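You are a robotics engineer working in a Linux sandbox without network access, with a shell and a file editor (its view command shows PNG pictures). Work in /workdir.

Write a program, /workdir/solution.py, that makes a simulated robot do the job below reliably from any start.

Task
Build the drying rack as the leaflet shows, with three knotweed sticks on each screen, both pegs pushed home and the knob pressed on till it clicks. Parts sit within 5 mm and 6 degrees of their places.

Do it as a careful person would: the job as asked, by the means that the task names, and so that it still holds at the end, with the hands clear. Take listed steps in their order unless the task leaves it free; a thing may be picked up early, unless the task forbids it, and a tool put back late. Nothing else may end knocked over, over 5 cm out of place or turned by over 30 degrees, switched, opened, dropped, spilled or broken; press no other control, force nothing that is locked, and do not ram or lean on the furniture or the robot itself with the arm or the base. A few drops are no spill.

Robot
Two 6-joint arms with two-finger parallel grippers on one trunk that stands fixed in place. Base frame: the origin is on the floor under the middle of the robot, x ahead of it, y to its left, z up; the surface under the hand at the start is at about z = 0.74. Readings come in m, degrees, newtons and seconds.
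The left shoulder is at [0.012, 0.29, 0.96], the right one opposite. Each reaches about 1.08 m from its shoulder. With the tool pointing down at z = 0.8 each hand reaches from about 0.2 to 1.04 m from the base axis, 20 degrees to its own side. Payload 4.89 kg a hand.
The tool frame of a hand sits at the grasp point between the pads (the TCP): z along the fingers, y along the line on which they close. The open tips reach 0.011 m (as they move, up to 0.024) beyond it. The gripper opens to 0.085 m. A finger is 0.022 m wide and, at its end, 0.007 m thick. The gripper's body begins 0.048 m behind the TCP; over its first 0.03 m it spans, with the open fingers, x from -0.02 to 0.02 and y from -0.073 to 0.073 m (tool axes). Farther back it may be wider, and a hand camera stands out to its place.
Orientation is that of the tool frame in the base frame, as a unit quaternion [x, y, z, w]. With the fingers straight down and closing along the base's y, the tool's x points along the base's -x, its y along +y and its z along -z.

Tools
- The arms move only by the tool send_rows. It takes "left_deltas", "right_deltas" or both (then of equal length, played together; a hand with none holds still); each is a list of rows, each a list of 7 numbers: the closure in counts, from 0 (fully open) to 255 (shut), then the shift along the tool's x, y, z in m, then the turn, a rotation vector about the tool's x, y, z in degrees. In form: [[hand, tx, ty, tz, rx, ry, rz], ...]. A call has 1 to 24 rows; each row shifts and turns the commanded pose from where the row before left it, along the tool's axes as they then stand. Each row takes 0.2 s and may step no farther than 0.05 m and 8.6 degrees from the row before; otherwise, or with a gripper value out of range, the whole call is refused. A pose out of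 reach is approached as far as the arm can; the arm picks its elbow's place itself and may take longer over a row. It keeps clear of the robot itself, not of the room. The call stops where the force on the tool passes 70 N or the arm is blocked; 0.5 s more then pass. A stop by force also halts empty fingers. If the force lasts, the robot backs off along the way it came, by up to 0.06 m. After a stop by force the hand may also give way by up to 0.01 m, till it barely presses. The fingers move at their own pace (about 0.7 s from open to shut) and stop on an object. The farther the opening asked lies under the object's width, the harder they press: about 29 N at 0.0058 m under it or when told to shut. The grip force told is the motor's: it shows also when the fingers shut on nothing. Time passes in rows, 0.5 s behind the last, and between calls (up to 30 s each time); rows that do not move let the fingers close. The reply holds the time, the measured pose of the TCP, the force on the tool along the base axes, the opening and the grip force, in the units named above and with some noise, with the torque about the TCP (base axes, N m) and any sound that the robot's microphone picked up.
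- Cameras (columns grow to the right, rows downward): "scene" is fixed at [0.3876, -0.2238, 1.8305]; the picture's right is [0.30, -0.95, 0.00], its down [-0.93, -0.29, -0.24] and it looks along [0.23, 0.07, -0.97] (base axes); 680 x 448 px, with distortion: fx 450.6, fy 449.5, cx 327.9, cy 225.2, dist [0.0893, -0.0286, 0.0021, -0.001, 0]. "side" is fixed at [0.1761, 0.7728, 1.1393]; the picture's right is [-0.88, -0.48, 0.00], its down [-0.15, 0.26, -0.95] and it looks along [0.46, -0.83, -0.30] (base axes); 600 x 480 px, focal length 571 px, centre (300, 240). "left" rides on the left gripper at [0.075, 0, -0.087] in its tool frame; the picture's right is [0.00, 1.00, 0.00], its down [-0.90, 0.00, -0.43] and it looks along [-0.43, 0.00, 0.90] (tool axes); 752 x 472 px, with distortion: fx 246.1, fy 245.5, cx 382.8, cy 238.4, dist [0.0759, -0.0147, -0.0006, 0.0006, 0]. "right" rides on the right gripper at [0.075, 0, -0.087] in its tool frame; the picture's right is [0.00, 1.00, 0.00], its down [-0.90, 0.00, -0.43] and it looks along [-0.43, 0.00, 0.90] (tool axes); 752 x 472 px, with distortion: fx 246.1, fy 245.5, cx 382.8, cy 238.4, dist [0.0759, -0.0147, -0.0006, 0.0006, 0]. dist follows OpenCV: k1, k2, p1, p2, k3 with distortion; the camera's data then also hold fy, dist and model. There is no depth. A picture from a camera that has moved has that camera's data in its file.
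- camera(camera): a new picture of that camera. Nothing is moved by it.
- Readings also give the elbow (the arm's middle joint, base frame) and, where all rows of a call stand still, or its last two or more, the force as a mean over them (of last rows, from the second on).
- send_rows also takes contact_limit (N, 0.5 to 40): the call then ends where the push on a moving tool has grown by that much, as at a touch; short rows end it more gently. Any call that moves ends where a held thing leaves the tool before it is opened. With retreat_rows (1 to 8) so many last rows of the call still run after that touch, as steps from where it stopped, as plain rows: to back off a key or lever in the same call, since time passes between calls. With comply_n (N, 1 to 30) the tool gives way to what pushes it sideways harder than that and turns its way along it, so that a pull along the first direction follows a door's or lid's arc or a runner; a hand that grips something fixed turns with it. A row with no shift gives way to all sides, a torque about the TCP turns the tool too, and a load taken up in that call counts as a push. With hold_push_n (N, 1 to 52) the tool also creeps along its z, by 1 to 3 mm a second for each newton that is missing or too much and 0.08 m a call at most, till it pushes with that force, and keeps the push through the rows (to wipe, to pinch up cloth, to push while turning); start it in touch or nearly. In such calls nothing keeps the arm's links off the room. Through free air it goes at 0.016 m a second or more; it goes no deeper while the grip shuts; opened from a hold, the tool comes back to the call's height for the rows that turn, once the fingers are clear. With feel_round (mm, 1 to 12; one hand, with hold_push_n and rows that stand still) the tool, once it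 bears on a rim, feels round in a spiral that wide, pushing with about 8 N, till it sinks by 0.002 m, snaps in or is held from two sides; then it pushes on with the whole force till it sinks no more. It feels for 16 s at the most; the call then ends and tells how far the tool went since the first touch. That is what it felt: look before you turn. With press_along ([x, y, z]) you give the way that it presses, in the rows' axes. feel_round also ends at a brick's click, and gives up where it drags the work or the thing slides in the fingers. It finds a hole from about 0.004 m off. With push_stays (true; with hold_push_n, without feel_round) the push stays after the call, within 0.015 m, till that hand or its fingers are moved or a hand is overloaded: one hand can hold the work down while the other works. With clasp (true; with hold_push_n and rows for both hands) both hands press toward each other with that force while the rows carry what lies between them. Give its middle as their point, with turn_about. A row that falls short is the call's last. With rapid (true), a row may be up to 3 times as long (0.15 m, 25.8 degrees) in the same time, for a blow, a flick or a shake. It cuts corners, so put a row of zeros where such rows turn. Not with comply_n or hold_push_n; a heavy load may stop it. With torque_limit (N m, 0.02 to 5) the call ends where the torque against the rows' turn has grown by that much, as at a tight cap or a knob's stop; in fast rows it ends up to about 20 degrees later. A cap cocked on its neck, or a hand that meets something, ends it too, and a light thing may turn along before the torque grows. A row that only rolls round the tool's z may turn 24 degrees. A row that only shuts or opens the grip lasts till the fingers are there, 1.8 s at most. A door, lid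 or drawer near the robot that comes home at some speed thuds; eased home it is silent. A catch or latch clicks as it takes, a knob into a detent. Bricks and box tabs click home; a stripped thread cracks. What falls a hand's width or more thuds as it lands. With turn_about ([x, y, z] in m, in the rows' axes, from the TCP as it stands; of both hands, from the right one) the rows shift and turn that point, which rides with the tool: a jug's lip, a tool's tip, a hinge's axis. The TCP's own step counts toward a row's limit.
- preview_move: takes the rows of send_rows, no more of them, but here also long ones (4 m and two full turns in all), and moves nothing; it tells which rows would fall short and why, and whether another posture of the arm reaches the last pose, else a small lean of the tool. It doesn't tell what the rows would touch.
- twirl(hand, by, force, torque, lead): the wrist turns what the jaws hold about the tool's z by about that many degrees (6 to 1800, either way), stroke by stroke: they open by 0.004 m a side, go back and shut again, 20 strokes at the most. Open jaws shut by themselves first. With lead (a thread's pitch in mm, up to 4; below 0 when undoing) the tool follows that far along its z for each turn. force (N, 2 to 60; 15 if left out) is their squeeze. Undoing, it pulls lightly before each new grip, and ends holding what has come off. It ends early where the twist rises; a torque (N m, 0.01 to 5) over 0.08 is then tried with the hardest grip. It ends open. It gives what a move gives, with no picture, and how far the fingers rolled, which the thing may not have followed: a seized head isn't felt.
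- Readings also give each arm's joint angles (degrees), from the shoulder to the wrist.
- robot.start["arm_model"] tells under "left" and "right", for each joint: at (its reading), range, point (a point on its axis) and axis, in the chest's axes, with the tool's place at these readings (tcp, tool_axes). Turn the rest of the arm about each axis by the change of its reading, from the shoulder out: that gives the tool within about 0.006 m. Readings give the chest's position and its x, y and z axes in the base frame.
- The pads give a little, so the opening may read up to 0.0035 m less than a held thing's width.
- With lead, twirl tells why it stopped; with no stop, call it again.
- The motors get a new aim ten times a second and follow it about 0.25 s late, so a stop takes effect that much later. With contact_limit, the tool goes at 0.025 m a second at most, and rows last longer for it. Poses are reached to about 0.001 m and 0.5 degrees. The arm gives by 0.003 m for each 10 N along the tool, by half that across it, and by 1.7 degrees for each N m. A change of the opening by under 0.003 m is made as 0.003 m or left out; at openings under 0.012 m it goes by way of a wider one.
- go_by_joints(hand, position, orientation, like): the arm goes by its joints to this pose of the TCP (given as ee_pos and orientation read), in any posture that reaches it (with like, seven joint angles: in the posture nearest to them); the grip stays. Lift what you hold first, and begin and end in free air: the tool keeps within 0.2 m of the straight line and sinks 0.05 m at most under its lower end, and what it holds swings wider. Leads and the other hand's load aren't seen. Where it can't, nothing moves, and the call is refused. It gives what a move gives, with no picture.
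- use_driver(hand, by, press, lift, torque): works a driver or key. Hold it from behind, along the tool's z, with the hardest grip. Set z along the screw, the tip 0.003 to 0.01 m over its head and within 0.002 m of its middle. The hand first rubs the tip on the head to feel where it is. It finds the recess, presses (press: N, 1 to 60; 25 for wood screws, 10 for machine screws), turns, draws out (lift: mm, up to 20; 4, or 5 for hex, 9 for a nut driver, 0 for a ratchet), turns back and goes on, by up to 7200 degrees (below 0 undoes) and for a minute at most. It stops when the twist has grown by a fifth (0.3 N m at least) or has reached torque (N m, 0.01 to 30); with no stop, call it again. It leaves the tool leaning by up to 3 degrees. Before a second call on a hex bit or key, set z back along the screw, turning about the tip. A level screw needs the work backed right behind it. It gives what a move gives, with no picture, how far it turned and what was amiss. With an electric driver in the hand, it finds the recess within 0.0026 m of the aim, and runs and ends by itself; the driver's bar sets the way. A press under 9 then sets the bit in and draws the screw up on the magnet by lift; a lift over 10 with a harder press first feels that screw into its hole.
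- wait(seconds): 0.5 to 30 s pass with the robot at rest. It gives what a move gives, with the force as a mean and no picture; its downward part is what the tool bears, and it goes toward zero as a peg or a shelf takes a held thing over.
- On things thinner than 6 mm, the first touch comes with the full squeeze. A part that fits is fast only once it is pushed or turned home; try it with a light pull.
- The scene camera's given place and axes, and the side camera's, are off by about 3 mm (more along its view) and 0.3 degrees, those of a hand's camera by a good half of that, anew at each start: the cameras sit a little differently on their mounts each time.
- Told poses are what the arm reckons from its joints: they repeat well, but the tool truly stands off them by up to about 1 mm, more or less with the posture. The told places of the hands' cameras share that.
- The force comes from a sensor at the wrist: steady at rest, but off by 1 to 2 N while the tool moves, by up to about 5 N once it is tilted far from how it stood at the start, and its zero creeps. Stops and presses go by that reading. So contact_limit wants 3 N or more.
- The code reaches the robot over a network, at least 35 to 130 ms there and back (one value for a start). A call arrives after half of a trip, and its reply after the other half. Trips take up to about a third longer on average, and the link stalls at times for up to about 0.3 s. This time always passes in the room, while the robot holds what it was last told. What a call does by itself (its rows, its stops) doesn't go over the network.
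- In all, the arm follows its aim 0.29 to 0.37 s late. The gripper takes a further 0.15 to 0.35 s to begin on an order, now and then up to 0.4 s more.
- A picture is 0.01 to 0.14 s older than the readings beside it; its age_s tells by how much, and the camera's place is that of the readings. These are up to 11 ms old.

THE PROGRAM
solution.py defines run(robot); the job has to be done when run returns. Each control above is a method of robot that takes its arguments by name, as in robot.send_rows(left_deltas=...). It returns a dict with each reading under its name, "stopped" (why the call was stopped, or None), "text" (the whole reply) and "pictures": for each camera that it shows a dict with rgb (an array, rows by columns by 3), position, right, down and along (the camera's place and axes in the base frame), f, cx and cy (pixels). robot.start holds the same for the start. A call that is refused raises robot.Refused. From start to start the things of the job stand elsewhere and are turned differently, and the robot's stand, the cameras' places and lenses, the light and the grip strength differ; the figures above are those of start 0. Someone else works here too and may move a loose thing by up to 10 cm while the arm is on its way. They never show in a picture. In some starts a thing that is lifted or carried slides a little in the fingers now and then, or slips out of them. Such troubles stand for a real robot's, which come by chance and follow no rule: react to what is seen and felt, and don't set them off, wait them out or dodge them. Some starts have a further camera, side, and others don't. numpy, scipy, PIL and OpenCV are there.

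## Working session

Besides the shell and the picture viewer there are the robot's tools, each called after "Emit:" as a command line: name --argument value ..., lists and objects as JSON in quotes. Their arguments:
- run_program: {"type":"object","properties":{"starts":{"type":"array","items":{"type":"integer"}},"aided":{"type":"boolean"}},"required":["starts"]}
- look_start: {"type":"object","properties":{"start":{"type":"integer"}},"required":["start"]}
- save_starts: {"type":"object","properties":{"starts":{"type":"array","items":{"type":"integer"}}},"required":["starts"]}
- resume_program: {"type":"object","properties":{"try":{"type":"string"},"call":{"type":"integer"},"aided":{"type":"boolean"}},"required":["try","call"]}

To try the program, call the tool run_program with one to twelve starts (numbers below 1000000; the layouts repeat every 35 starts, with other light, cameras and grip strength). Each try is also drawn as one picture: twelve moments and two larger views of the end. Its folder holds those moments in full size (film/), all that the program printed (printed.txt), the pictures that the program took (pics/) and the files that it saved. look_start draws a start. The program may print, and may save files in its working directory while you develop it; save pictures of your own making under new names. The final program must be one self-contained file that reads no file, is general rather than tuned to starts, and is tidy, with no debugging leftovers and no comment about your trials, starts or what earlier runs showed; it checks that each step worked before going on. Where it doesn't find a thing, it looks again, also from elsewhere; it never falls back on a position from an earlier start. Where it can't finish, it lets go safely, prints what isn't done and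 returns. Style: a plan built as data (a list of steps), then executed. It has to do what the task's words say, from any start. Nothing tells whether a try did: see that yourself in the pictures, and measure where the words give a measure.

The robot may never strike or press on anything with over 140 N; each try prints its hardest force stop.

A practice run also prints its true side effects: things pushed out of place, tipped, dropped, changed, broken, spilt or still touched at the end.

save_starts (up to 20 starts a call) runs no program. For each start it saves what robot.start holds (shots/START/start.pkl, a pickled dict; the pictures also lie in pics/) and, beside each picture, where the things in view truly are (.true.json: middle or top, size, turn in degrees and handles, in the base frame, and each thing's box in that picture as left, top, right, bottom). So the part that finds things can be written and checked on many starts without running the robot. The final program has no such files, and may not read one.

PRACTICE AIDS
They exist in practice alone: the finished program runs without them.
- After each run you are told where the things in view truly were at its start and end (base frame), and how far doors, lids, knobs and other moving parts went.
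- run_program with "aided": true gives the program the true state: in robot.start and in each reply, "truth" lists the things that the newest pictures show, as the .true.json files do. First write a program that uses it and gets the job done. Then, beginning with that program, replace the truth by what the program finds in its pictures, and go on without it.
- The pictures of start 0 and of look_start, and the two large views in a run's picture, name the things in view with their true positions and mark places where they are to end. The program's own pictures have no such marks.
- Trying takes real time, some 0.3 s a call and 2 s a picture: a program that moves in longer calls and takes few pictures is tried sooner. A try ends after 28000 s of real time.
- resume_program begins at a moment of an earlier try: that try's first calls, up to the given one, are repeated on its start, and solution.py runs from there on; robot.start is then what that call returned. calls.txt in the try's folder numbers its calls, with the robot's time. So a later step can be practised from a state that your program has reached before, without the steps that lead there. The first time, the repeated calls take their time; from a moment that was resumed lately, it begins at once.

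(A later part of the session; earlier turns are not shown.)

```bash
cd /workdir; cat src/c_vis.py src/d_find.py
```

```text
# ---------------------------------------------------------------------------
# Pictures, and fitting a shape's edges to them
# ---------------------------------------------------------------------------

SWELL_PX = 0.4


def saturation(rgb):
    return (rgb.max(-1) - rgb.min(-1)) / (rgb.max(-1) + 20)


def brightness(rgb):
    return np.log(rgb.mean(-1) + 40)


def darkness(rgb):
    return -brightness(rgb)


@dataclass(frozen=True)
class Tint:
    """A colour as log(red / green) and log(green / blue), with the range of its brightness."""
    warm: float
    yellow: float
    level: tuple = (30, 300)
    slack: float = 0.09

    def __call__(self, rgb):
        r, g, b = np.moveaxis(np.log(rgb + 4), -1, 0)
        size = np.hypot(self.warm, self.yellow)
        along = ((r - g) * self.warm + (g - b) * self.yellow) / size ** 2
        across = ((r - g) * self.yellow - (g - b) * self.warm) / size
        top = rgb.max(-1)
        lit = np.clip(np.minimum(top / self.level[0], self.level[1] / (top + 1)), 0, 1) ** 3
        return lit * np.clip((along - 0.25) / 0.45, 0, 1) * np.exp(-0.5 * (across / self.slack) ** 4)


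class View:
    """One picture with its camera. `blockers` are the (shape, pose) pairs of the robot in it."""

    def __init__(self, picture):
        axes = np.array([picture["right"], picture["down"], picture["along"]]).T
        self.T = pose(picture["position"], Rotation.from_matrix(axes).as_matrix())
        self.focal = np.array([picture["f"], picture.get("fy", picture["f"])], float)
        self.centre = np.array([picture["cx"], picture["cy"]], float) - 0.5
        self.lens = np.array(picture.get("dist", np.zeros(5)), float)
        self.blockers = []
        rgb = np.asarray(picture["rgb"], np.float32)[..., :3]
        self.size = np.array(rgb.shape[1::-1])
        coarse = cv2.resize(rgb, None, fx=0.2, fy=0.2, interpolation=cv2.INTER_AREA).reshape(-1, 3)
        greys = coarse[(coarse.min(1) > 0.72 * coarse.max(1)) & (coarse.max(1) > 70) & (coarse.max(1) < 250)]
        white = np.median(greys if len(greys) > 50 else coarse, axis=0)
        self.rgb = rgb * (150 / np.maximum(white, 1)).astype(np.float32)

    @property
    def eye(self):
        return self.T[:3, 3]

    def project(self, points):
        """Pixels of the points; those behind the camera or far aside land outside the picture."""
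        q = (points - self.eye) @ self.T[:3, :3]
        depth = np.maximum(q[..., 2], 1e-6)
        x, y = np.clip(q[..., 0] / depth, -4, 4), np.clip(q[..., 1] / depth, -4, 4)
        r = np.minimum(x * x + y * y, 3.2)
        k1, k2, p1, p2, k3 = self.lens
        scale = 1 + r * (k1 + r * (k2 + r * k3))
        bent = np.stack([x * scale + 2 * p1 * x * y + p2 * (r + 2 * x * x),
                         y * scale + 2 * p2 * x * y + p1 * (r + 2 * y * y)], -1)
        return bent * self.focal + self.centre

    def lift(self, pixels):
        """Points one metre deep on the sight lines through the pixels."""
        flat = cv2.undistortPoints(((pixels - self.centre) / self.focal).reshape(-1, 1, 2), np.eye(3), self.lens)
        return apply(self.T, np.c_[flat.reshape(-1, 2), np.ones(len(pixels))])

    def shows(self, pixels, border=3):
        return ((pixels >= border) & (pixels <= self.size - 1 - border)).all(-1)

    def sample(self, pixels, image=None):
        pixels = pixels.astype(np.float32)
        return cv2.remap(self.rgb if image is None else image, pixels[..., 0], pixels[..., 1],
                         cv2.INTER_LINEAR, borderMode=cv2.BORDER_REPLICATE)

    def reach(self, points, placed):
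        """Share of the way to each point at which the sight line first meets a placed shape."""
        nearest = np.full(len(points), np.inf)
        for shape, T in placed:
            rays = (points - self.eye) @ T[:3, :3]
            nearest = np.minimum(nearest, shape.cast(apply(inv(T), self.eye), rays))
        return nearest

    def open_mask(self, placed):
        """An image that is 1 where neither the robot nor a placed shape is in the way."""
        small = self.size // 6
        pixels = (np.stack(np.meshgrid(*map(np.arange, small)), -1) + 0.5) * self.size / small
        free = np.isinf(self.reach(self.lift(pixels.reshape(-1, 2)), [*self.blockers, *placed]))
        return cv2.resize(free.reshape(small[::-1]).astype(np.float32), tuple(self.size)) ** 4

    def patches(self, shape, T, others):
        """The colours where the placed shape should show, and those of the free ground around it."""
        pixels = self.project(apply(T, shape.skeleton))
        pixels = pixels[self.shows(pixels)]
        if len(pixels) < 8:
            return np.zeros((0, 3)), np.zeros((0, 3))
        rim = 0.012 * self.focal[0] / np.linalg.norm(apply(T, shape.middle) - self.eye)
        grid = np.stack(np.meshgrid(*np.linspace(pixels.min(0) - rim, pixels.max(0) + rim, 40).T), -1).reshape(-1, 2)
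        grid = grid[self.shows(grid)]
        far, colours = self.lift(grid), self.sample(grid[None])[0]
        own = self.reach(far, [(shape, T)])
        rest = self.reach(far, [*((s, U) for s, U in others if not s.plain), *self.blockers])
        return colours[own < rest], colours[np.isinf(own) & np.isinf(rest)]


class Outline:
    """The edges of a placed shape that one view can show, with the picture's response across them."""

    STEP = 0.5

    def __init__(self, shape, T, view, others, reach_px, cue):
        self.view = view
        sight = unit(apply(inv(T), view.eye) - shape.points)
        facing = np.einsum("nij,nj->ni", shape.faces, sight)
        rim = (facing.max(1) > 0) & (facing.min(1) <= 0)
        keep = rim | (shape.creased & (facing.min(1) > 0.12))
        keep &= np.abs((sight * shape.tangents).sum(1)) < 0.96
        keep &= view.shows(view.project(apply(T, shape.points)), 5)
        keep = np.flatnonzero(keep)
        keep = keep[view.reach(apply(T, shape.points[keep]), [(shape, T)]) > 0.997]
        self.thinning = 1 + len(keep) // 500
        keep = keep[::self.thinning]
        outward = unit(np.cross(sight[keep], shape.tangents[keep]))
        outward *= np.sign((outward * shape.faces[keep].sum(1)).sum(1))[:, None]
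        points, outward = apply(T, shape.points[keep]), outward @ T[:3, :3].T
        pixel = np.linalg.norm(points - view.eye, axis=1, keepdims=True) / view.focal[0]
        others = [*((s, U) for s, U in others if not s.plain), *view.blockers]
        beside = [view.reach(points + k * pixel * outward, others) for k in (2.5, -1.5)]
        seen = np.minimum(*beside) > 1 - 2 / view.focal[0]
        own = view.reach(points + 2.5 * pixel * outward, [(shape, T)])
        self.rim = rim[keep][seen]
        self.bare = self.rim & (np.isinf(own) & np.isinf(beside[0]))[seen]
        self.local, points, outward = shape.points[keep][seen], points[seen], outward[seen]
        self.pixels = view.project(points)
        along = unit(view.project(points + 1e-4 * shape.tangents[keep][seen] @ T[:3, :3].T) - self.pixels)
        self.normals = along[:, ::-1] * [1, -1]
        self.normals *= np.sign(((view.project(points + 1e-4 * outward) - self.pixels) * self.normals).sum(1))[:, None]
        self.offsets = np.arange(-np.ceil(reach_px), np.ceil(reach_px) + 0.1, self.STEP)
        if len(points):
            self.slope, self.response = self._respond(along, cue)

    def _respond(self, along, cue):
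        """Edges against the bare background count only where the cue falls from inside to outside."""
        padded = np.arange(-4, len(self.offsets) + 4) * self.STEP + self.offsets[0]
        line = self.pixels[:, None] + padded[None, :, None] * self.normals[:, None]
        colour = np.mean([self.view.sample(line + k * along[:, None]) for k in (-1.2, 0, 1.2)], axis=0)
        inner, outer = colour[:, :-8], colour[:, 8:]
        slope = np.linalg.norm(colour[:, 6:-2] - colour[:, 2:-6], axis=2)
        level = 0.5 * (inner.mean(2) + outer.mean(2)) + 40
        gate = np.where(self.bare[:, None], np.clip(0.1 + (cue(inner) - cue(outer)) / 0.15, 0.1, 1.0), 0.6)
        return slope, gate * np.tanh(slope / level / 0.3)

    def moved(self, T):
        """How far each edge point has gone across its edge at pose T, in pixels."""
        return ((self.view.project(apply(T, self.local)) - self.pixels) * self.normals).sum(1)

    def jacobian(self, frame, inside):
        """The same for small twists of a frame that carries the shape at `inside`."""
        here = self.moved(frame @ inside)
        return np.stack([(self.moved(nudged(frame, 1e-5 * axis) @ inside) - here) / 1e-5 for axis in np.eye(6)], 1)

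    def matches(self, expected, width):
        """The offset and strength of the likeliest picture edge near each expected offset."""
        s = self.slope
        peak = np.zeros(s.shape, bool)
        peak[:, 1:-1] = (s[:, 1:-1] >= s[:, :-2]) & (s[:, 1:-1] > s[:, 2:])
        nearness = np.exp(-0.5 * ((self.offsets - expected[:, None]) / width) ** 2)
        best = np.clip(np.argmax(self.response * peak * nearness, 1), 1, s.shape[1] - 2)
        row = np.arange(len(s))
        a, b, c = s[row, best - 1], s[row, best], s[row, best + 1]
        refined = np.clip(0.5 * (a - c) / np.minimum(a - 2 * b + c, -1e-6), -0.5, 0.5)
        return self.offsets[best] + refined * self.STEP, self.response[row, best] * peak[row, best]


@dataclass
class Fit:
    """A fitted pose. `edges` is the mean strength of the picture's edges at the `count` points of its outline."""
    T: np.ndarray
    edges: float = 0.0
    count: int = 0
    colour: float = 0.0

    @property
    def merit(self):
        return self.edges * self.colour

    @property
    def believed(self):
        return self.edges > 0.27 and self.merit > 0.17

    @property
    def evidence(self):
        """Unlike the merit, this grows with each further edge that the pose explains."""
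        return self.count * (self.edges - 0.2) * max(self.colour, 0.01)


def fit(members, views, others, doubt, frame=None, cue=saturation):
    """Moves (shape, pose) pairs as one body onto the edges in the views; gives the first one's pose.

    `doubt` is how far they may be off, in millimetres and degrees along the axes of `frame`.
    Without a frame these are the robot's axes, through the first shape's middle.
    Blur makes bright things look thicker and dark ones thinner, so that swell is fitted as well.
    """
    sigma = np.array(doubt, float) * np.repeat([MM, np.radians(1)], 3)
    first = pose(apply(members[0][1], members[0][0].middle)) if frame is None else frame
    carried = [(shape, inv(first) @ T) for shape, T in members]

    def outlines(frame, reach_px):
        placed = [(shape, frame @ inside) for shape, inside in carried]
        found = [(Outline(shape, T, view, [*others, *placed[:k], *placed[k + 1:]], reach_px(view), cue), carried[k][1])
                 for k, (shape, T) in enumerate(placed) for view in views]
        return [(outline, inside) for outline, inside in found if len(outline.local)]

    def search_px(view):
        travel = 2.5 * (sigma[:3].max() + sigma[3:].max() * members[0][0].radius)
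        return np.clip(travel * view.focal[0] / max(np.linalg.norm(first[:3, 3] - view.eye), 0.08), 4, 60)

    frame, swell = nudged(first, coarse_twist(outlines(first, search_px), first, sigma)), 0.0
    prior = np.append(sigma, SWELL_PX) ** -2
    for widths in ((2.5, 2.0, 1.5), (1.2, 1.0, 0.8, 0.8)):
        seen = outlines(frame, lambda view: 2.5 * widths[0])
        if sum(len(o.local) for o, _ in seen) < 8:
            return Fit(members[0][1])
        J = np.vstack([np.c_[o.jacobian(frame, inside), o.rim] for o, inside in seen])
        for width in widths:
            now = [o.moved(frame @ inside) + swell * o.rim for o, inside in seen]
            found, strength = np.hstack([o.matches(n, width) for (o, _), n in zip(seen, now)])
            error = found - np.hstack(now)
            weight = strength * np.clip(1 - (error / (2 * width)) ** 2, 0, 1) ** 2
            pull = J.T @ (weight * error) - prior * np.append(twist_between(first, frame), swell)
            step = np.linalg.solve(J.T @ (J * weight[:, None]) + np.diag(prior), pull)
            frame, swell = nudged(frame, step[:6]), swell + step[6]
    shares = np.hstack([np.full(len(o.local), o.thinning) for o, _ in seen])
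    edges = np.average(strength * np.exp(-0.5 * (error / 1.2) ** 2), weights=shares)
    return Fit(frame @ carried[0][1], float(edges), int(shares.sum()))


def coarse_twist(outlines, frame, sigma):
    """The best of many twists within the doubt, judged by the edge responses."""
    noise = np.random.default_rng(0).standard_normal((1500, 6)).clip(-2.5, 2.5)
    noise[0] = 0
    some = slice(None, None, 1 + sum(len(o.local) for o, _ in outlines) // 400)
    tables = [(o.response[some], o.jacobian(frame, inside)[some], o.offsets) for o, inside in outlines]
    best = np.zeros(6)
    for scale, blur in ((1.0, 3.0), (0.4, 2.0), (0.15, 1.0)) if tables else ():
        twists = best + noise * sigma * scale
        score, count = 0, 0
        for response, J, offsets in tables:
            smooth = cv2.GaussianBlur(response, (0, 1), blur)
            column = ((J @ twists.T - offsets[0]) / Outline.STEP + 0.5).clip(0, len(offsets) - 1).astype(int)
            score, count = score + np.take_along_axis(smooth, column, 1).sum(0), count + len(J)
        best = twists[np.argmax(score / count - 0.002 * ((twists / sigma) ** 2).sum(1))]
    return best


def calibrated_mount(views):
    """Where a hand's camera really sits, from views in which that hand is wide open."""
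    seen = [copy.copy(view) for view in views]
    for view in seen:
        view.T, view.blockers = CAMERA_MOUNT, []
    pads = fit([(OPEN_PADS, np.eye(4))], seen, [], (1.5, 1.5, 1.5, 0.01, 0.01, 0.01), cue=darkness)
    return inv(pads.T) @ CAMERA_MOUNT


# ---------------------------------------------------------------------------
# Finding things: colour maps seen from above propose poses, the edge fit tests them
# ---------------------------------------------------------------------------

CELL = 0.002
WORK_AREA = np.array([[0.20, -0.76], [1.10, 0.62]])


def lying(shape, rotation=np.eye(4), on=(TABLE_Z + MAT_Z) / 2):
    """The pose in which a turned shape rests on a level, with its middle over the origin."""
    points = apply(rotation, np.vstack(shape.corners))
    middle = (points.min(0) + points.max(0)) / 2
    return pose((-middle[0], -middle[1], on - points[:, 2].min())) @ rotation


@dataclass(frozen=True)
class Rest:
    """A way to lie. The template matches `poses[0]` over `turns`; all poses are then tried there.

    `levels` are the millimetres by which it rests lower or higher than these poses: on the table or on a mat.
    """
    poses: tuple
    turns: tuple = tuple(range(0, 180, 6))
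    doubt: tuple = (3, 3, 4, 3, 3, 4)
    slices: tuple = ()
    levels: tuple = (-4.5, 4.5)
    odds: float = 1.0


@dataclass(frozen=True, eq=False)
class Kind:
    """Things without a tint are pale and told apart by `bearing`: the way in which they lie from the base."""
    name: str
    shape: Shape
    tint: Tint | None
    rests: tuple
    count: int = 1
    bearing: float | None = None

    @property
    def cue(self):
        return saturation if self.tint else brightness


def turned(T, count):
    return tuple(turn(Z, 360 * k / count) @ T for k in range(count))


DARK_WOOD = Tint(0.30, 0.20, (30, 140))
PALE_WOOD = Tint(0.16, 0.25, (100, 300))
SQUARE = tuple(range(-16, 17, 2))
ALL_ROUND = tuple(range(0, 360, 12))
FLAT = (4, 4, 0.3, 0.1, 0.1, 2)

side_kind = Kind("side", SIDE, Tint(0.39, 0.42), (
    Rest(turned(pose((0, 0, MAT_Z + 0.026)), 2), doubt=(5, 5, 1, 0.7, 0.7, 4),
         slices=(0.785, 0.85, 0.91, 0.94), levels=(0,)),), 2)
base_kind = Kind("base", BASE, DARK_WOOD, (Rest((lying(BASE, on=TABLE_Z),), doubt=(3, 3, 1, 0.5, 0.5, 4), levels=(0,)),))
rail_kind = Kind("rail", RAIL, DARK_WOOD, (Rest((lying(RAIL),)),))
screen_kind = Kind("screen", SCREEN, PALE_WOOD, (Rest(turned(lying(SCREEN) @ shift(y=-9), 4), tuple(range(0, 90, 5))),), 3)
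stick_kind = Kind("stick", STICK, Tint(-0.10, 0.49), (Rest((lying(STICK),)),), 9)
knob_kind = Kind("knob", KNOB, Tint(0.9, 0.05, slack=0.2), (
    Rest(turned(shift(x=-6) @ lying(KNOB, turn(Y, 96)), 8), (0,), (2.5, 2.5, 3, 2, 2, 12)),
    Rest((pose((0, 0, MAT_Z + 0.012)),), (0,), (3, 3, 1, 1, 1, 1), levels=(0,))))
holder_kind = Kind("knob holder", KNOB_HOLDER, PALE_WOOD, (
    Rest((lying(KNOB_HOLDER, on=MAT_Z),), tuple(range(0, 90, 10)), (2, 2, 0.5, 0.5, 0.5, 6), levels=(0,)),))
peg_kind = Kind("peg", PEG, Tint(0.15, 0.45, (70, 300)), (
    Rest((lying(PEG),), ALL_ROUND, (2, 2, 4, 4, 4, 8)),
    Rest(tuple(lying(PEG, turn(X, roll)) for roll in (90, -90, 180)), ALL_ROUND, (2, 2, 4, 4, 4, 8), odds=0.8)), 2)
leaflet_kind = Kind("leaflet", LEAFLET, None, (Rest((pose((0, 0, TABLE_Z)),), SQUARE, (3, 14, 1, 0.3, 1, 2)),), bearing=0)
mat_kinds = [Kind("mat", shape, None, (Rest((lying(shape, on=TABLE_Z),), SQUARE, FLAT),), bearing=bearing)
             for shape, bearing in zip(MATS, (100, -100))]


def footprint(points_by_piece, size):
    mask = np.zeros((2 * size + 1,) * 2, np.uint8)
    for points in points_by_piece:
        cells = np.round(16 * (points[:, 1::-1] / CELL + size)).astype(np.int32)
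        cv2.fillConvexPoly(mask, cv2.convexHull(cells), 255, cv2.LINE_8, 4)
    return mask > 0


def grown(mask, cells):
    disc = cv2.getStructuringElement(cv2.MORPH_ELLIPSE, (2 * cells + 1,) * 2)
    return cv2.dilate(mask.astype(np.uint8), disc) > 0


def templates(kind, rest, heading_degrees):
    """(height, kernel) pairs that weigh a thing's inside against a band around it."""
    pieces = [apply(turn(Z, heading_degrees) @ rest.poses[0], p) for p in kind.shape.corners]
    every = np.vstack(pieces)
    low, high = every[:, 2].min(), every[:, 2].max()
    size = int(np.abs(every[:, :2]).max() / CELL) + 10
    whole = footprint(pieces, size)
    if rest.slices:
        cuts = [(z, footprint([p for p in pieces if p[:, 2].min() <= z <= p[:, 2].max()], size)) for z in rest.slices]
        bands = [(z, cut, grown(whole, 4) & ~cut) for z, cut in cuts]
    elif kind.tint:
        blur = int(0.3 * (high - low) / CELL)
        bands = [(0.3 * low + 0.7 * high, whole, grown(whole, blur + 4) & ~grown(whole, blur))]
    else:
        grounded = grown(footprint([every[every[:, 2] < MAT_Z + MM]], size), 6)
        bands = [(MAT_Z - 0.004, whole & grown(~whole, 3) & grounded, grown(whole, 3) & ~whole & grounded)]
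    return [(z, (inside / inside.sum() - 0.85 * outside / outside.sum()).astype(np.float32) / len(bands))
            for z, inside, outside in bands]


class Finder:
    """Looks for things in a set of views, within an area; `tall` things hide what is behind them."""

    def __init__(self, views, tall=(), area=WORK_AREA):
        self.views, self.corner = views, area[0]
        self.masks = [view.open_mask(tall) for view in views]
        self.cells = np.stack(np.meshgrid(*(np.arange(*limits, CELL) for limits in area.T), indexing="ij"), -1)

    def layer(self, tint, z):
        """How well the views agree on the tint (or, without one, on pale borders) at height z."""
        points = np.dstack([self.cells, np.full(self.cells.shape[:2], z)])
        total, weights = 0, 0.02
        for view, mask in zip(self.views, self.masks):
            pixels = view.project(points)
            weight = view.shows(pixels) * view.sample(pixels, mask) * unit(view.eye - points)[..., 2] ** 2
            colours = view.sample(pixels)
            if tint:
                value = tint(colours)
            else:
                level = brightness(colours)
                value = np.tanh((level - cv2.GaussianBlur(level, (0, 0), 3)) / 0.03) * (saturation(colours) < 0.15)
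            total, weights = total + weight * value, weights + weight
        return (total / weights).astype(np.float32)

    def proposals(self, kind, rest, known):
        """Poses about the origin at which the rest's template matches, best first."""
        taken = np.zeros(self.cells.shape[:2], np.uint8)
        for shape, T in known if kind.tint else ():
            if not shape.plain:
                cells = (apply(T, np.vstack(shape.corners))[:, :2] - self.corner) / CELL
                cv2.fillConvexPoly(taken, cv2.convexHull(cells[:, ::-1].round().astype(np.int32)), 1)
        layer = lru_cache(maxsize=None)(lambda z: self.layer(kind.tint, z) * (1 - taken))
        scores = np.array([sum(cv2.filter2D(layer(round(z, 3)), -1, kernel, borderType=cv2.BORDER_CONSTANT)
                               for z, kernel in templates(kind, rest, angle)) for angle in rest.turns])
        best, angles = scores.max(0), scores.argmax(0)
        for T in (T for shape, T in known if shape is BASE and kind.bearing is not None):
            best *= unit(self.cells - T[:2, 3]) @ turn(Z, kind.bearing)[:2, 0] > 0.6
        for _ in range(kind.count + 5):
            cell = np.unravel_index(best.argmax(), best.shape)
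            if best[cell] < 0.12:
                return
            T = pose((*self.cells[cell], 0)) @ turn(Z, rest.turns[angles[cell]])
            yield best[cell], T, rest
            best[np.abs(self.cells - self.cells[cell]).max(-1) < 0.012] = 0
            best[kind.shape.box_distance(apply(inv(T @ rest.poses[0]), np.dstack(
                [self.cells, np.full(best.shape, apply(rest.poses[0], kind.shape.middle)[2])]))) < 0] = 0

    def find(self, kind, known, count):
        """Up to `count` well-supported fits that clash neither with `known` nor with each other."""
        proposals = sorted((p for rest in kind.rests for p in self.proposals(kind, rest, known)), key=lambda p: -p[0])
        found = []
        tested = []  # dev
        for score, T, rest in proposals:
            if len(found) >= count and score < 0.75 * min(s for s, _ in found):
                break
            views = self.clearest(kind.shape, T @ rest.poses[0])
            best = likeliest(judge(kind, T @ lie, views, known, rest.doubt) for lie in rest.poses)
            best.colour *= rest.odds
            tested.append((round(float(score), 2), round(best.edges, 2), round(best.colour, 2), best.T[:3, 3].round(3)))  # dev
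            if best.believed:
                found.append((score, settled(kind, best, views, known) if kind.tint else best))
        self.tested = tested  # dev
        kept = []
        for _, best in sorted(found, key=lambda f: -f[1].merit):
            placed = [*known, *((kind.shape, k.T) for k in kept)]
            if kind.shape.plain or all(shape.plain or gap(kind.shape, best.T, shape, T) > -3 * MM for shape, T in placed):
                kept.append(best)
        return kept[:count]

    def clearest(self, shape, T):
        """The three views that show most of a placed shape, and from nearest."""
        points = apply(T, shape.skeleton[::1 + len(shape.skeleton) // 40])
        scores = []
        for view, mask in zip(self.views, self.masks):
            pixels = view.project(points)
            seen = view.shows(pixels) * view.sample(pixels[None], mask)[0]
            scores.append(seen.mean() / np.linalg.norm(points.mean(0) - view.eye))
        return [self.views[k] for k in np.argsort(scores)[::-1][:3]]


def judge(kind, start, views, others, doubt, frame=None):
    """Fits a thing's edges, and measures how well its colour stands out there."""
    result = fit([(kind.shape, start)], views, others, doubt, frame, kind.cue)
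    own, around = (np.vstack(c) for c in zip(*(view.patches(kind.shape, result.T, others) for view in views)))
    if len(own) and kind.tint:
        result.colour = float(kind.tint(own).mean() - kind.tint(around).sum() / (len(around) + 1))
    elif len(own):
        result.colour = float(np.mean(saturation(own) < 0.15))
    return result


def likeliest(fits):
    """The fit with most evidence; one that comes later must be clearly better."""
    return reduce(lambda best, other: other if other.evidence > best.evidence + 0.06 * abs(best.evidence) else best, fits)


def settled(kind, free, views, others):
    """The same thing at rest on a level, unless the freely fitted pose suits the pictures clearly better."""
    up, middle = free.T[2, :3], apply(free.T, kind.shape.middle)
    rest, lie = max(((rest, lie) for rest in kind.rests for lie in rest.poses), key=lambda pair: pair[1][2, :3] @ up)
    upright = Rotation.align_vectors([Z], [free.T[:3, :3] @ lie[2, :3]])[0].as_matrix() @ free.T[:3, :3]
    sight, results = middle - views[0].eye, []
    for level in rest.levels:
        moved = middle + sight * (apply(lie, kind.shape.middle)[2] + level * MM - middle[2]) / min(sight[2], -0.02)
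        start = pose(moved - upright @ kind.shape.middle, upright)
        if all(gap(kind.shape, start, shape, T) > -2 * MM for shape, T in others if shape in MATS):
            results.append(fit([(kind.shape, start)], views, others, (1.5, 1.5, 0.3, 0.3, 0.3, 1.5), cue=kind.cue))
    best = max(results, key=lambda result: result.edges, default=free)
    sunk = any(gap(kind.shape, free.T, shape, T) < -2 * MM for shape, T in others if shape is TABLE or shape in MATS)
    return Fit(best.T, best.edges, best.count, free.colour) if sunk or best.edges > free.edges - 0.05 else free
```

```bash
cd /workdir; cat src/e_arm.py src/f_plan.py src/g_world.py
```

```text
# ---------------------------------------------------------------------------
# An arm: kinematics, moves, grip and camera
# ---------------------------------------------------------------------------

class Setback(Exception):
    """An attempt went wrong in a way that a new attempt may put right."""


class Chain:
    """The joints of one arm, from the robot's own model of it. Angles here are in radians."""

    def __init__(self, start, name, tool):
        model = start["arm_model"][name]
        chest = pose(start["chest position"], np.array(start["chest axes"]).T)
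        self.used = [k for k, axis in enumerate(model["axis"]) if np.any(axis)]
        self.points = apply(chest, np.array(model["point"])[self.used])
        self.axes = unit(np.array(model["axis"])[self.used] @ chest[:3, :3].T)
        self.home = np.radians(model["at"])[self.used]
        self.limits = np.radians(np.array(model["range"])[self.used] + [6, -6])
        self.tool = tool

    def forward(self, q):
        """The tool's pose, and a point and the direction of each joint's axis."""
        T, points, axes = np.eye(4), [], []
        for point, axis, angle in zip(self.points, self.axes, q - self.home):
            points.append(apply(T, point))
            axes.append(T[:3, :3] @ axis)
            R = cv2.Rodrigues(axis * angle)[0]
            T = T @ pose(point - R @ point, R)
        return T @ self.tool, np.array(points), np.array(axes)

    def solve(self, goal):
        """Joint angles for a tool pose in the arm's usual posture; None if there are none."""
        q = self.home.copy()
        swing = heading(goal[:3, 3] - self.points[0]) - heading(self.tool[:3, 3] - self.points[0])
        q[0] += np.radians(swing) * self.axes[0, 2]
        T, _, axes = self.forward(q)
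        q[-1] += rotvec(goal @ inv(T)) @ axes[-1]
        for _ in range(15):
            T, points, axes = self.forward(q)
            error = np.r_[goal[:3, 3] - T[:3, 3], rotvec(goal @ inv(T))]
            if np.abs(error).max() < 1e-4:
                q[-1] = (q[-1] + np.pi) % (2 * np.pi) - np.pi
                within = ((q > self.limits[:, 0]) & (q < self.limits[:, 1])).all()
                return q if within and abs(axes[3] @ axes[5]) < 0.94 else None
            J = np.vstack([np.cross(axes, T[:3, 3] - points).T, axes.T])
            step = np.linalg.solve(J.T @ J + 1e-5 * np.eye(6), J.T @ error)
            q += step * min(1, 0.5 / np.abs(step).max())
        return None

    def bones(self, q):
        """Centres of balls, 0.05 m in radius, that cover the forearm and the wrist."""
        T, points, axes = self.forward(q)
        wrist = points[-1] - 0.1 * T[:3, 2]
        corners = [points[2], points[3], points[4], wrist, (wrist + points[-1]) / 2]
        return np.vstack([np.linspace(a, b, int(np.linalg.norm(b - a) / 0.03) + 2) for a, b in zip(corners, corners[1:])])


EFFORT = np.array([0.04, 0.02, 0.02, 0.01, 0.01, 0.03])
HOVER = 50


class Arm:
    """One arm with its hand.

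    aim:      the pose that it is taken to be told; the readings scatter about it and keep it true
    load:     the thing that it holds, at the pose `in_hand` and with the opening `held_at`
    way_back: the poses by which a load leaves its work; an empty hand backs off by `depth` millimetres
    """

    def __init__(self, robot, name):
        self.robot, self.name = robot, name
        self.reply = robot.start
        self.chain = Chain(robot.start, name, self.T)
        self.aim = self.T
        self.asked = FULL_OPENING
        self.mount = None
        self.load, self.in_hand, self.held_at = None, np.eye(4), 0.0
        self.way_back, self.depth = [], 0
        self.clicks = 0

    def reading(self, what):
        return np.array(self.reply[f"{self.name}_{what}"], float)

    @property
    def T(self):
        return pose(self.reading("ee_pos"), Rotation.from_quat(self.reading("orientation")).as_matrix())

    @property
    def joints(self):
        return np.radians(self.reading("joint angles"))[self.chain.used]

    @property
    def opening(self):
        return float(self.reading("grip_width")) / MM

    @property
    def shapes(self):
        return hand_shapes(round(self.opening))

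    def holds(self):
        return self.load is not None and self.opening > self.held_at - 3

    def effort(self, *postures):
        """Roughly the seconds that it takes to go through the postures."""
        return sum(np.degrees(np.abs(b - a)) @ EFFORT for a, b in zip((self.joints, *postures), postures))

    def rows(self, twists):
        closure = int(round(np.clip(255 * (1 - self.asked / FULL_OPENING), 0, 255)))
        return {f"{self.name}_deltas": [[closure, *map(float, t[:3]), *map(float, np.degrees(t[3:]))] for t in twists]}

    def can_follow(self, poses):
        """Asks the robot, which also knows its own body, whether the poses are within reach."""
        stops = [self.aim, *poses[::-1 - len(poses) // 24][::-1]]
        reply = self.robot.preview_move(**self.rows(map(twist_between, stops, stops[1:])))
        note("  preview", reply["text"][:300]) if "short" in reply["text"] or not DEV.setdefault("pv", 0) else None; DEV["pv"] = 1  # dev
        return "short by" not in reply["text"]

    def send(self, twists, **options):
        """Sends rows; tells why they were cut short, or None."""
        goal = reduce(nudged, twists, self.aim)
        self.reply = self.robot.send_rows(**self.rows(twists), **options)
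        log_move(self, twists, options, goal)  # dev
        distance, angle = apart(goal, self.T)
        self.aim = between(goal, self.T, 0.35 if distance < 1.5 and angle < 0.7 else 1)
        self.clicks += any(sound in self.reply["text"] for sound in ("click", "snap"))
        if self.load and not self.holds():
            raise Setback(f"the {self.load.kind.name} has slipped out of the fingers")
        return self.reply["stopped"] or ("out of reach" if "out of reach" in self.reply["text"] else None)

    def move(self, *poses, stride=40, **options):
        """Straight moves through the poses."""
        stops = swept(self.aim, *poses, stride=stride)[1:]
        for first in range(0, len(stops), 24):
            chunk = [self.aim, *stops[first:first + 24]]
            stopped = self.send(list(map(twist_between, chunk, chunk[1:])), **options)
            if stopped:
                return stopped
        return None

    def advance(self, goal):
        """Brings the empty fingers to a pose along their own direction, the last of the way gently."""
        self.depth = HOVER
        self.move(goal @ shift(z=-25))
        self.move(goal, contact_limit=6)
        if apart(self.T, goal)[0] > 2:
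            raise Setback("the fingers met something on their way")

    def grip(self, opening):
        if opening != self.asked:
            self.asked = opening
            self.send([np.zeros(6)])

    def look(self):
        """A new picture from this hand, placed by the tool's pose and the camera's true mount."""
        view = View(self.robot.camera(camera=self.name)["pictures"][self.name])
        log_view(self, view)  # dev
        view.T = self.T @ (CAMERA_MOUNT if self.mount is None else self.mount)
        view.blockers = [(shape, self.T) for shape in self.shapes]
        return view


# ---------------------------------------------------------------------------
# The plan: how each kind of part is held, and the steps of the leaflet
# ---------------------------------------------------------------------------

SAME = (np.eye(4),)
EITHER_WAY = (np.eye(4), HALF_TURN)


@dataclass(frozen=True, eq=False)
class Handling:
    """Lengths in millimetres. All lists have their likeliest entry first.

    width, openings, release: the opening while it is held, before it is taken, and to let go of it
    grasps: (rank, pose of the tool in the part's frame); a lower rank is better
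    spins:  turns that leave the part looking the same, to choose from when taking it
    play:   how far it may stand off its place in the rack, along and about its own axes
    """
    width: float
    openings: tuple
    release: float
    grasps: tuple
    spins: tuple
    play: tuple


def grasp(tips, camera_heading, lean, width):
    """The fingertips at a point, from above; the hand leans towards its camera by `lean`."""
    return shift(*tips) @ turn(Z, camera_heading) @ turn(Y, lean) @ turn(X, 180) @ shift(z=-tip_depth(width))


def corner(lean):
    """How far a leaning pad's corner hangs below the middle of its tip."""
    return 11 * abs(np.sin(np.radians(lean)))


HANDLING = {
    side_kind: Handling(
        10, (32, 22), 24,
        tuple((abs(lean), grasp((0, 0, 145 + corner(lean)), end, lean, 10))
              for lean in (0, 12, -12, 24, -24) for end in (90, -90)),
        SAME, (0.5, 0.5, 0.3, 0.15, 0.4, 0.3)),
    screen_kind: Handling(
        16, (32, 22), 25,
        tuple(enumerate(grasp((0, -63 - 11 * np.cos(np.radians(lean)), 3 + corner(lean)), end, lean, 15)
                        for end, lean in ((90, -30), (90, -18), (-90, 15), (90, -4), (-90, 3), (-90, 30)))),
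        SAME, (1, 1, 0.3, 0.2, 0.2, 0.6)),
    stick_kind: Handling(
        16, (30, 24, 20), 20,
        tuple(enumerate(grasp((along, 0, -depth - 0.3 * corner(lean)), 0, lean, 16) for depth in (4, 2.5) for along, lean in (
            (15, 0), (2, 0), (36, 0), (-20, 0), (12, -12), (0, 15), (12, -25), (0, 28)))),
        tuple(turn(X, roll) @ end for roll in (0, 8, -8) for end in EITHER_WAY), (2, 0.7, 0.5, 0.1, 0.5, 0.5)),
    rail_kind: Handling(
        44, (60, 52), 54,
        tuple(enumerate(grasp((along, 0, 2.5 + corner(lean)), 0, lean, 44) for lean in (0, 15, -15) for along in (0, 25, -25))),
        EITHER_WAY, (1.5, 0.8, 0.3, 0.2, 0.2, 0.5)),
    peg_kind: Handling(
        13, (28, 20), 21,
        tuple(enumerate(grasp((along, 0, height + corner(lean)), end, lean, 13) for height in (-1.7, 9) for end, lean in (
            (180, 10), (180, 0), (180, -12), (180, 25), (0, 0), (0, 15), (0, -15), (180, -25), (0, 28), (0, -28))
            for along in (-8, -3))),
        SAME, (1, 0.5, 0.3, 1, 1, 2)),
    knob_kind: Handling(
        27.6, (44, 35), 38,
        tuple(enumerate(shift(z=18) @ grasp((0, 0, 0), 0, lean, 27.6) @ shift(z=depth)
                        for depth in (6, 0) for lean in (15, 0, -15, -82, 48, -68, -96, 60, -52, 36, -38))),
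        tuple(turn(Z, angle) for angle in (180, 0, 168, 192, 90, -90, 45, -45, 135, -135)), (0.5, 0.5, 1, 1, 1, 0.1)),
}


@dataclass(frozen=True, eq=False)
class Step:
    """An action on the part `name`, whose `place` is given in the rack's frame; the `hosts` take that part.

    way_in:  offsets from its seat through which the part comes; it is looked at in the first two
    seats:   offsets from its place at which it may be let go, best first
    way_out: how far the hand then backs off, in millimetres
    push:    the newtons with which it may be pushed in
    short:   the millimetres by which it may stop short of its seat
    leeway:  how far from its place it may be seen afterwards, along and about its own axes
    """
    action: str
    name: str
    kind: Kind
    place: np.ndarray
    hosts: tuple = ()
    way_in: tuple = ()
    seats: tuple = SAME
    way_out: float = 45
    push: float = 6
    short: float = 3
    leeway: tuple = (3.5, 3.5, 3.5, 4, 4, 4)

    @property
    def nudges(self):
        """Shifts across the way in, to try one after the other where the part is blocked."""
        across = np.eye(3)[np.argsort(np.abs(self.way_in[1][:3, 3]))[:2]]
        return [np.zeros(3)] * 2 + [side * 1.5 * MM * axis for axis in across for side in (1, -1)]

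    def __str__(self):
        return f"{self.action} the {self.name}"


STICK_SEATS = tuple(shift(0, aside, drop) @ turn(X, roll) @ end for drop, aside, roll in (
    (1.5, 0, 0), (3.5, 0, 0), (3, 0, 12), (3, 0, -12), (5, 0, 0), (5, 0, 13), (5, 0, -13), (5.5, 3, 0), (5.5, -3, 0),
    (8, 3, 0), (8, -3, 0), (8, 0, 14), (8, 0, -14)) for end in EITHER_WAY)
KNOB_SEATS = tuple(turn(Z, side * angle) for angle in (90, 65, 115, 40, 140, 15, 165) for side in (1, -1))


def leaflet_steps():
    """The rack's frame: origin on top of the base, x along it, front towards -y."""
    ends = {"first": np.eye(4), "second": HALF_TURN}
    sides = tuple(f"{end} side" for end in ends)
    steps = [Step("make room round", "base", base_kind, np.eye(4))]
    steps += [Step("fit", f"{end} side", side_kind, T @ shift(-SLOT_X), ("base",), (shift(z=55), shift(z=30)))
              for end, T in ends.items()]
    for level, height in zip(("bottom", "middle", "top"), RUNNER_TOPS):
        screen = Step("fit", f"{level} screen", screen_kind, shift(0, 0.6, height), sides,
                      (shift(0, -140, 8), shift(0, -118, 6), shift(0, -3, 4)), (shift(z=0.5),))
        steps.append(screen)
        for notch, y in (("front", -NOTCH_PITCH), ("middle", 0), ("back", NOTCH_PITCH)):
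            steps.append(Step("fit", f"{notch} stick of the {screen.name}", stick_kind, screen.place @ shift(0, y, 12),
                              (screen.name,), (shift(z=155 - height), shift(z=20)), STICK_SEATS, max(45, 135 - height),
                              leeway=(3.5, 3, 2.5, 4, 2.5, 4)))
    steps.append(Step("fit", "rail", rail_kind, shift(z=SIDE_HEIGHT), sides, (shift(z=60), shift(z=36)), EITHER_WAY))
    for end, T in ends.items():
        home, side = T @ shift(-SLOT_X - 5, 0, SIDE_HEIGHT + 15.9), (f"{end} side",)
        steps.append(Step("fit", f"{end} peg", peg_kind, home @ shift(x=-12), side, (shift(-21, 0, 12), shift(x=-7)),
                          (shift(z=0.9),), push=3.5, leeway=(12, 3, 3, 8, 8, 12)))
        steps.append(Step("push home", f"{end} peg", peg_kind, home, side))
    knob = "knob", knob_kind, shift(z=SIDE_HEIGHT + 12), ("rail",)
    steps.append(Step("fit", *knob, (shift(z=35), shift(z=15)), KNOB_SEATS, push=8, short=8, leeway=(3, 3, 9, 10, 10, 10)))
    return steps + [Step("press on", *knob)]


PLAN = leaflet_steps()


# ---------------------------------------------------------------------------
# What is known of the table, and where the arms may go in it
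# ---------------------------------------------------------------------------

ROOM_WANTED = (1.4, 0.3, -1.0)
NO_ROOM = -2.5


@dataclass(eq=False)
class Thing:
    """A thing on the table. Once it is part of the rack it has the name and the place of its step."""
    kind: Kind
    T: np.ndarray
    name: str = ""
    place: np.ndarray | None = None
    done: set = field(default_factory=set)
    tried: Counter = field(default_factory=Counter)

    @property
    def placed(self):
        return self.kind.shape, self.T


def level(T):
    """The base's pose, standing flat on the table."""
    return pose((*T[:2, 3], TABLE_Z - BASE.low[2])) @ turn(Z, heading(T[:, 0]))


class World:
    def __init__(self):
        self.things = []
        self.fixtures = [(TABLE, pose((0, 0, TABLE_Z)))]

    def placed(self, *without):
        return [thing.placed for thing in self.things if thing not in without] + self.fixtures

    def loose(self, kind):
        return [thing for thing in self.things if thing.kind is kind and not thing.name]

    def built(self):
        return {thing.name: thing for thing in self.things if thing.name}

    def count(self, kind):
        return sum(thing.kind is kind for thing in self.things)

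    def tall(self):
        return [thing.placed for thing in self.things
                if thing.kind in (side_kind, leaflet_kind) or thing.name not in ("", "base")]

    def add(self, kind, T):
        """A side that stands up has its holder under it; the base's front is the side that faces the robot."""
        thing = Thing(kind, T)
        if kind is side_kind and len(self.fixtures) <= kind.count:
            self.fixtures.append((SIDE_HOLDER, T))
        if kind is base_kind:
            thing.name, thing.place = "base", np.eye(4)
            thing.T = level(T if T[:2, 1] @ (1, -0.6) > 0 else T @ HALF_TURN)
        self.things.append(thing)

    def move_rack(self, T):
        for thing in self.built().values():
            thing.T = T @ thing.place

    def in_rack(self, thing):
        middle = apply(inv(self.built()["base"].T) @ thing.T, thing.kind.shape.middle)
        return middle[2] > 0 and np.abs(middle[:2]).max() < 0.13

    def foreseen(self, steps):
        """The world as it will be after the steps, with no part lying about."""
        later = copy.copy(self)
        later.things = [thing for thing in self.things if thing.kind not in HANDLING]
        for step in (step for step in steps if step.action == "fit"):
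            later.things.append(Thing(step.kind, later.target(step), step.name, step.place))
        return later

    def target(self, step):
        """Where a step's part is to end, as its hosts stand now; without hosts its place is in the robot's frame."""
        hosts = [self.built()[name] for name in step.hosts]
        poses = [host.T @ inv(host.place) @ step.place for host in hosts] or [step.place]
        return between(poses[0], poses[-1], 0.5)


def clearance(shapes, T, obstacles, enough):
    return min((gap(shape, T, other, U, enough) for shape in shapes for other, U in obstacles), default=enough)


def arm_clearance(arm, q, obstacles):
    bones = arm.chain.bones(q)
    least = 1.0
    for shape, T in obstacles:
        if apply(T, shape.middle)[2] + shape.radius > bones[:, 2].min() - 0.08:
            least = min(least, shape.distances(apply(inv(T), bones)).min() - 0.05)
    return least


def room(arm, poses, opening, obstacles):
    """How freely the hand passes through the poses, in millimetres; bulkier links need more room than the tips."""
    tips, body = hand_shapes(round(opening))
    least = (max(ROOM_WANTED) + 0.1) * MM
    for T in poses:
        q = arm.chain.solve(T)
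        if q is None or least < NO_ROOM * MM:
            return -np.inf
        least = min(least, clearance([tips], T, obstacles, least), clearance([body], T, obstacles, least + 3 * MM) - 3 * MM,
                    arm_clearance(arm, q, obstacles) - 3 * MM)
    return least / MM


def detours(start, goal):
    """Lists of poses to go by: none, then ever higher ones, then ones nearer the robot."""
    yield []
    top = max(start[2, 3], goal[2, 3])
    rng = np.random.default_rng(0)
    tries = [(rise, np.zeros(3)) for rise in (0, 0.03, 0.06, 0.1, 0.15, 0.2)]
    tries += [(rng.uniform(0, 0.2), rng.uniform((-0.25, -0.15, 0), (0.02, 0.15, 0.15))) for _ in range(60)]
    for rise, aside in tries:
        up, over = (pose((0, 0, top + rise - T[2, 3])) @ T for T in (start, goal))
        if not aside.any():
            yield from ([up], [over], [up, over])
        else:
            yield [up, pose(aside) @ between(up, over, 0.5), over]
            yield [pose(aside) @ start, pose(aside) @ goal]


def routes(arm, goal, obstacles):
    """Lists of poses that take the hand and its load to the goal through free air, by way of the joints."""
    bodies = [(shape, np.eye(4)) for shape in arm.shapes] + ([(arm.load.kind.shape, arm.in_hand)] if arm.load else [])

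    def free(q, enough):
        T = arm.chain.forward(q)[0]
        return min(arm_clearance(arm, q, obstacles) + 0.01,
                   *(clearance([shape], T @ inside, obstacles, enough) for shape, inside in bodies))

    first, last = arm.chain.solve(arm.T), arm.chain.solve(goal)
    if last is None:
        raise Setback("a pose is out of reach")
    first = arm.joints if first is None else first
    ends = [(T[:3, 3], free(q, 0.025) - MM) for T, q in ((arm.T, first), (goal, last))]
    for margin, pace in ((0.025, 2), (0.012, 2), (0.0045, 1)):
        for stops in detours(arm.T, goal):
            corners = [first, *map(arm.chain.solve, stops), last]
            if any(q is None for q in corners):
                continue
            path = []
            for a, b in zip(corners, corners[1:]):
                distance, angle = apart(arm.chain.forward(a)[0], arm.chain.forward(b)[0])
                count = int(max(distance / 20, angle / 3.5, np.degrees(np.abs(b - a).max()) / 3.5)) + 1
                path += list(np.linspace(a, b, 2 * (count // 2) + 3)[1:])
            poses = [arm.chain.forward(q)[0] for q in path]
            needs = [min(margin, *(spare + 0.15 * np.linalg.norm(T[:3, 3] - end) for end, spare in ends)) for T in poses]
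            order = sorted(range(len(path)), key=lambda k: k % 4)
            if all(free(path[k], needs[k] + MM) >= needs[k] for k in order):
                yield [*poses[pace - 1:-1:pace], goal]
```

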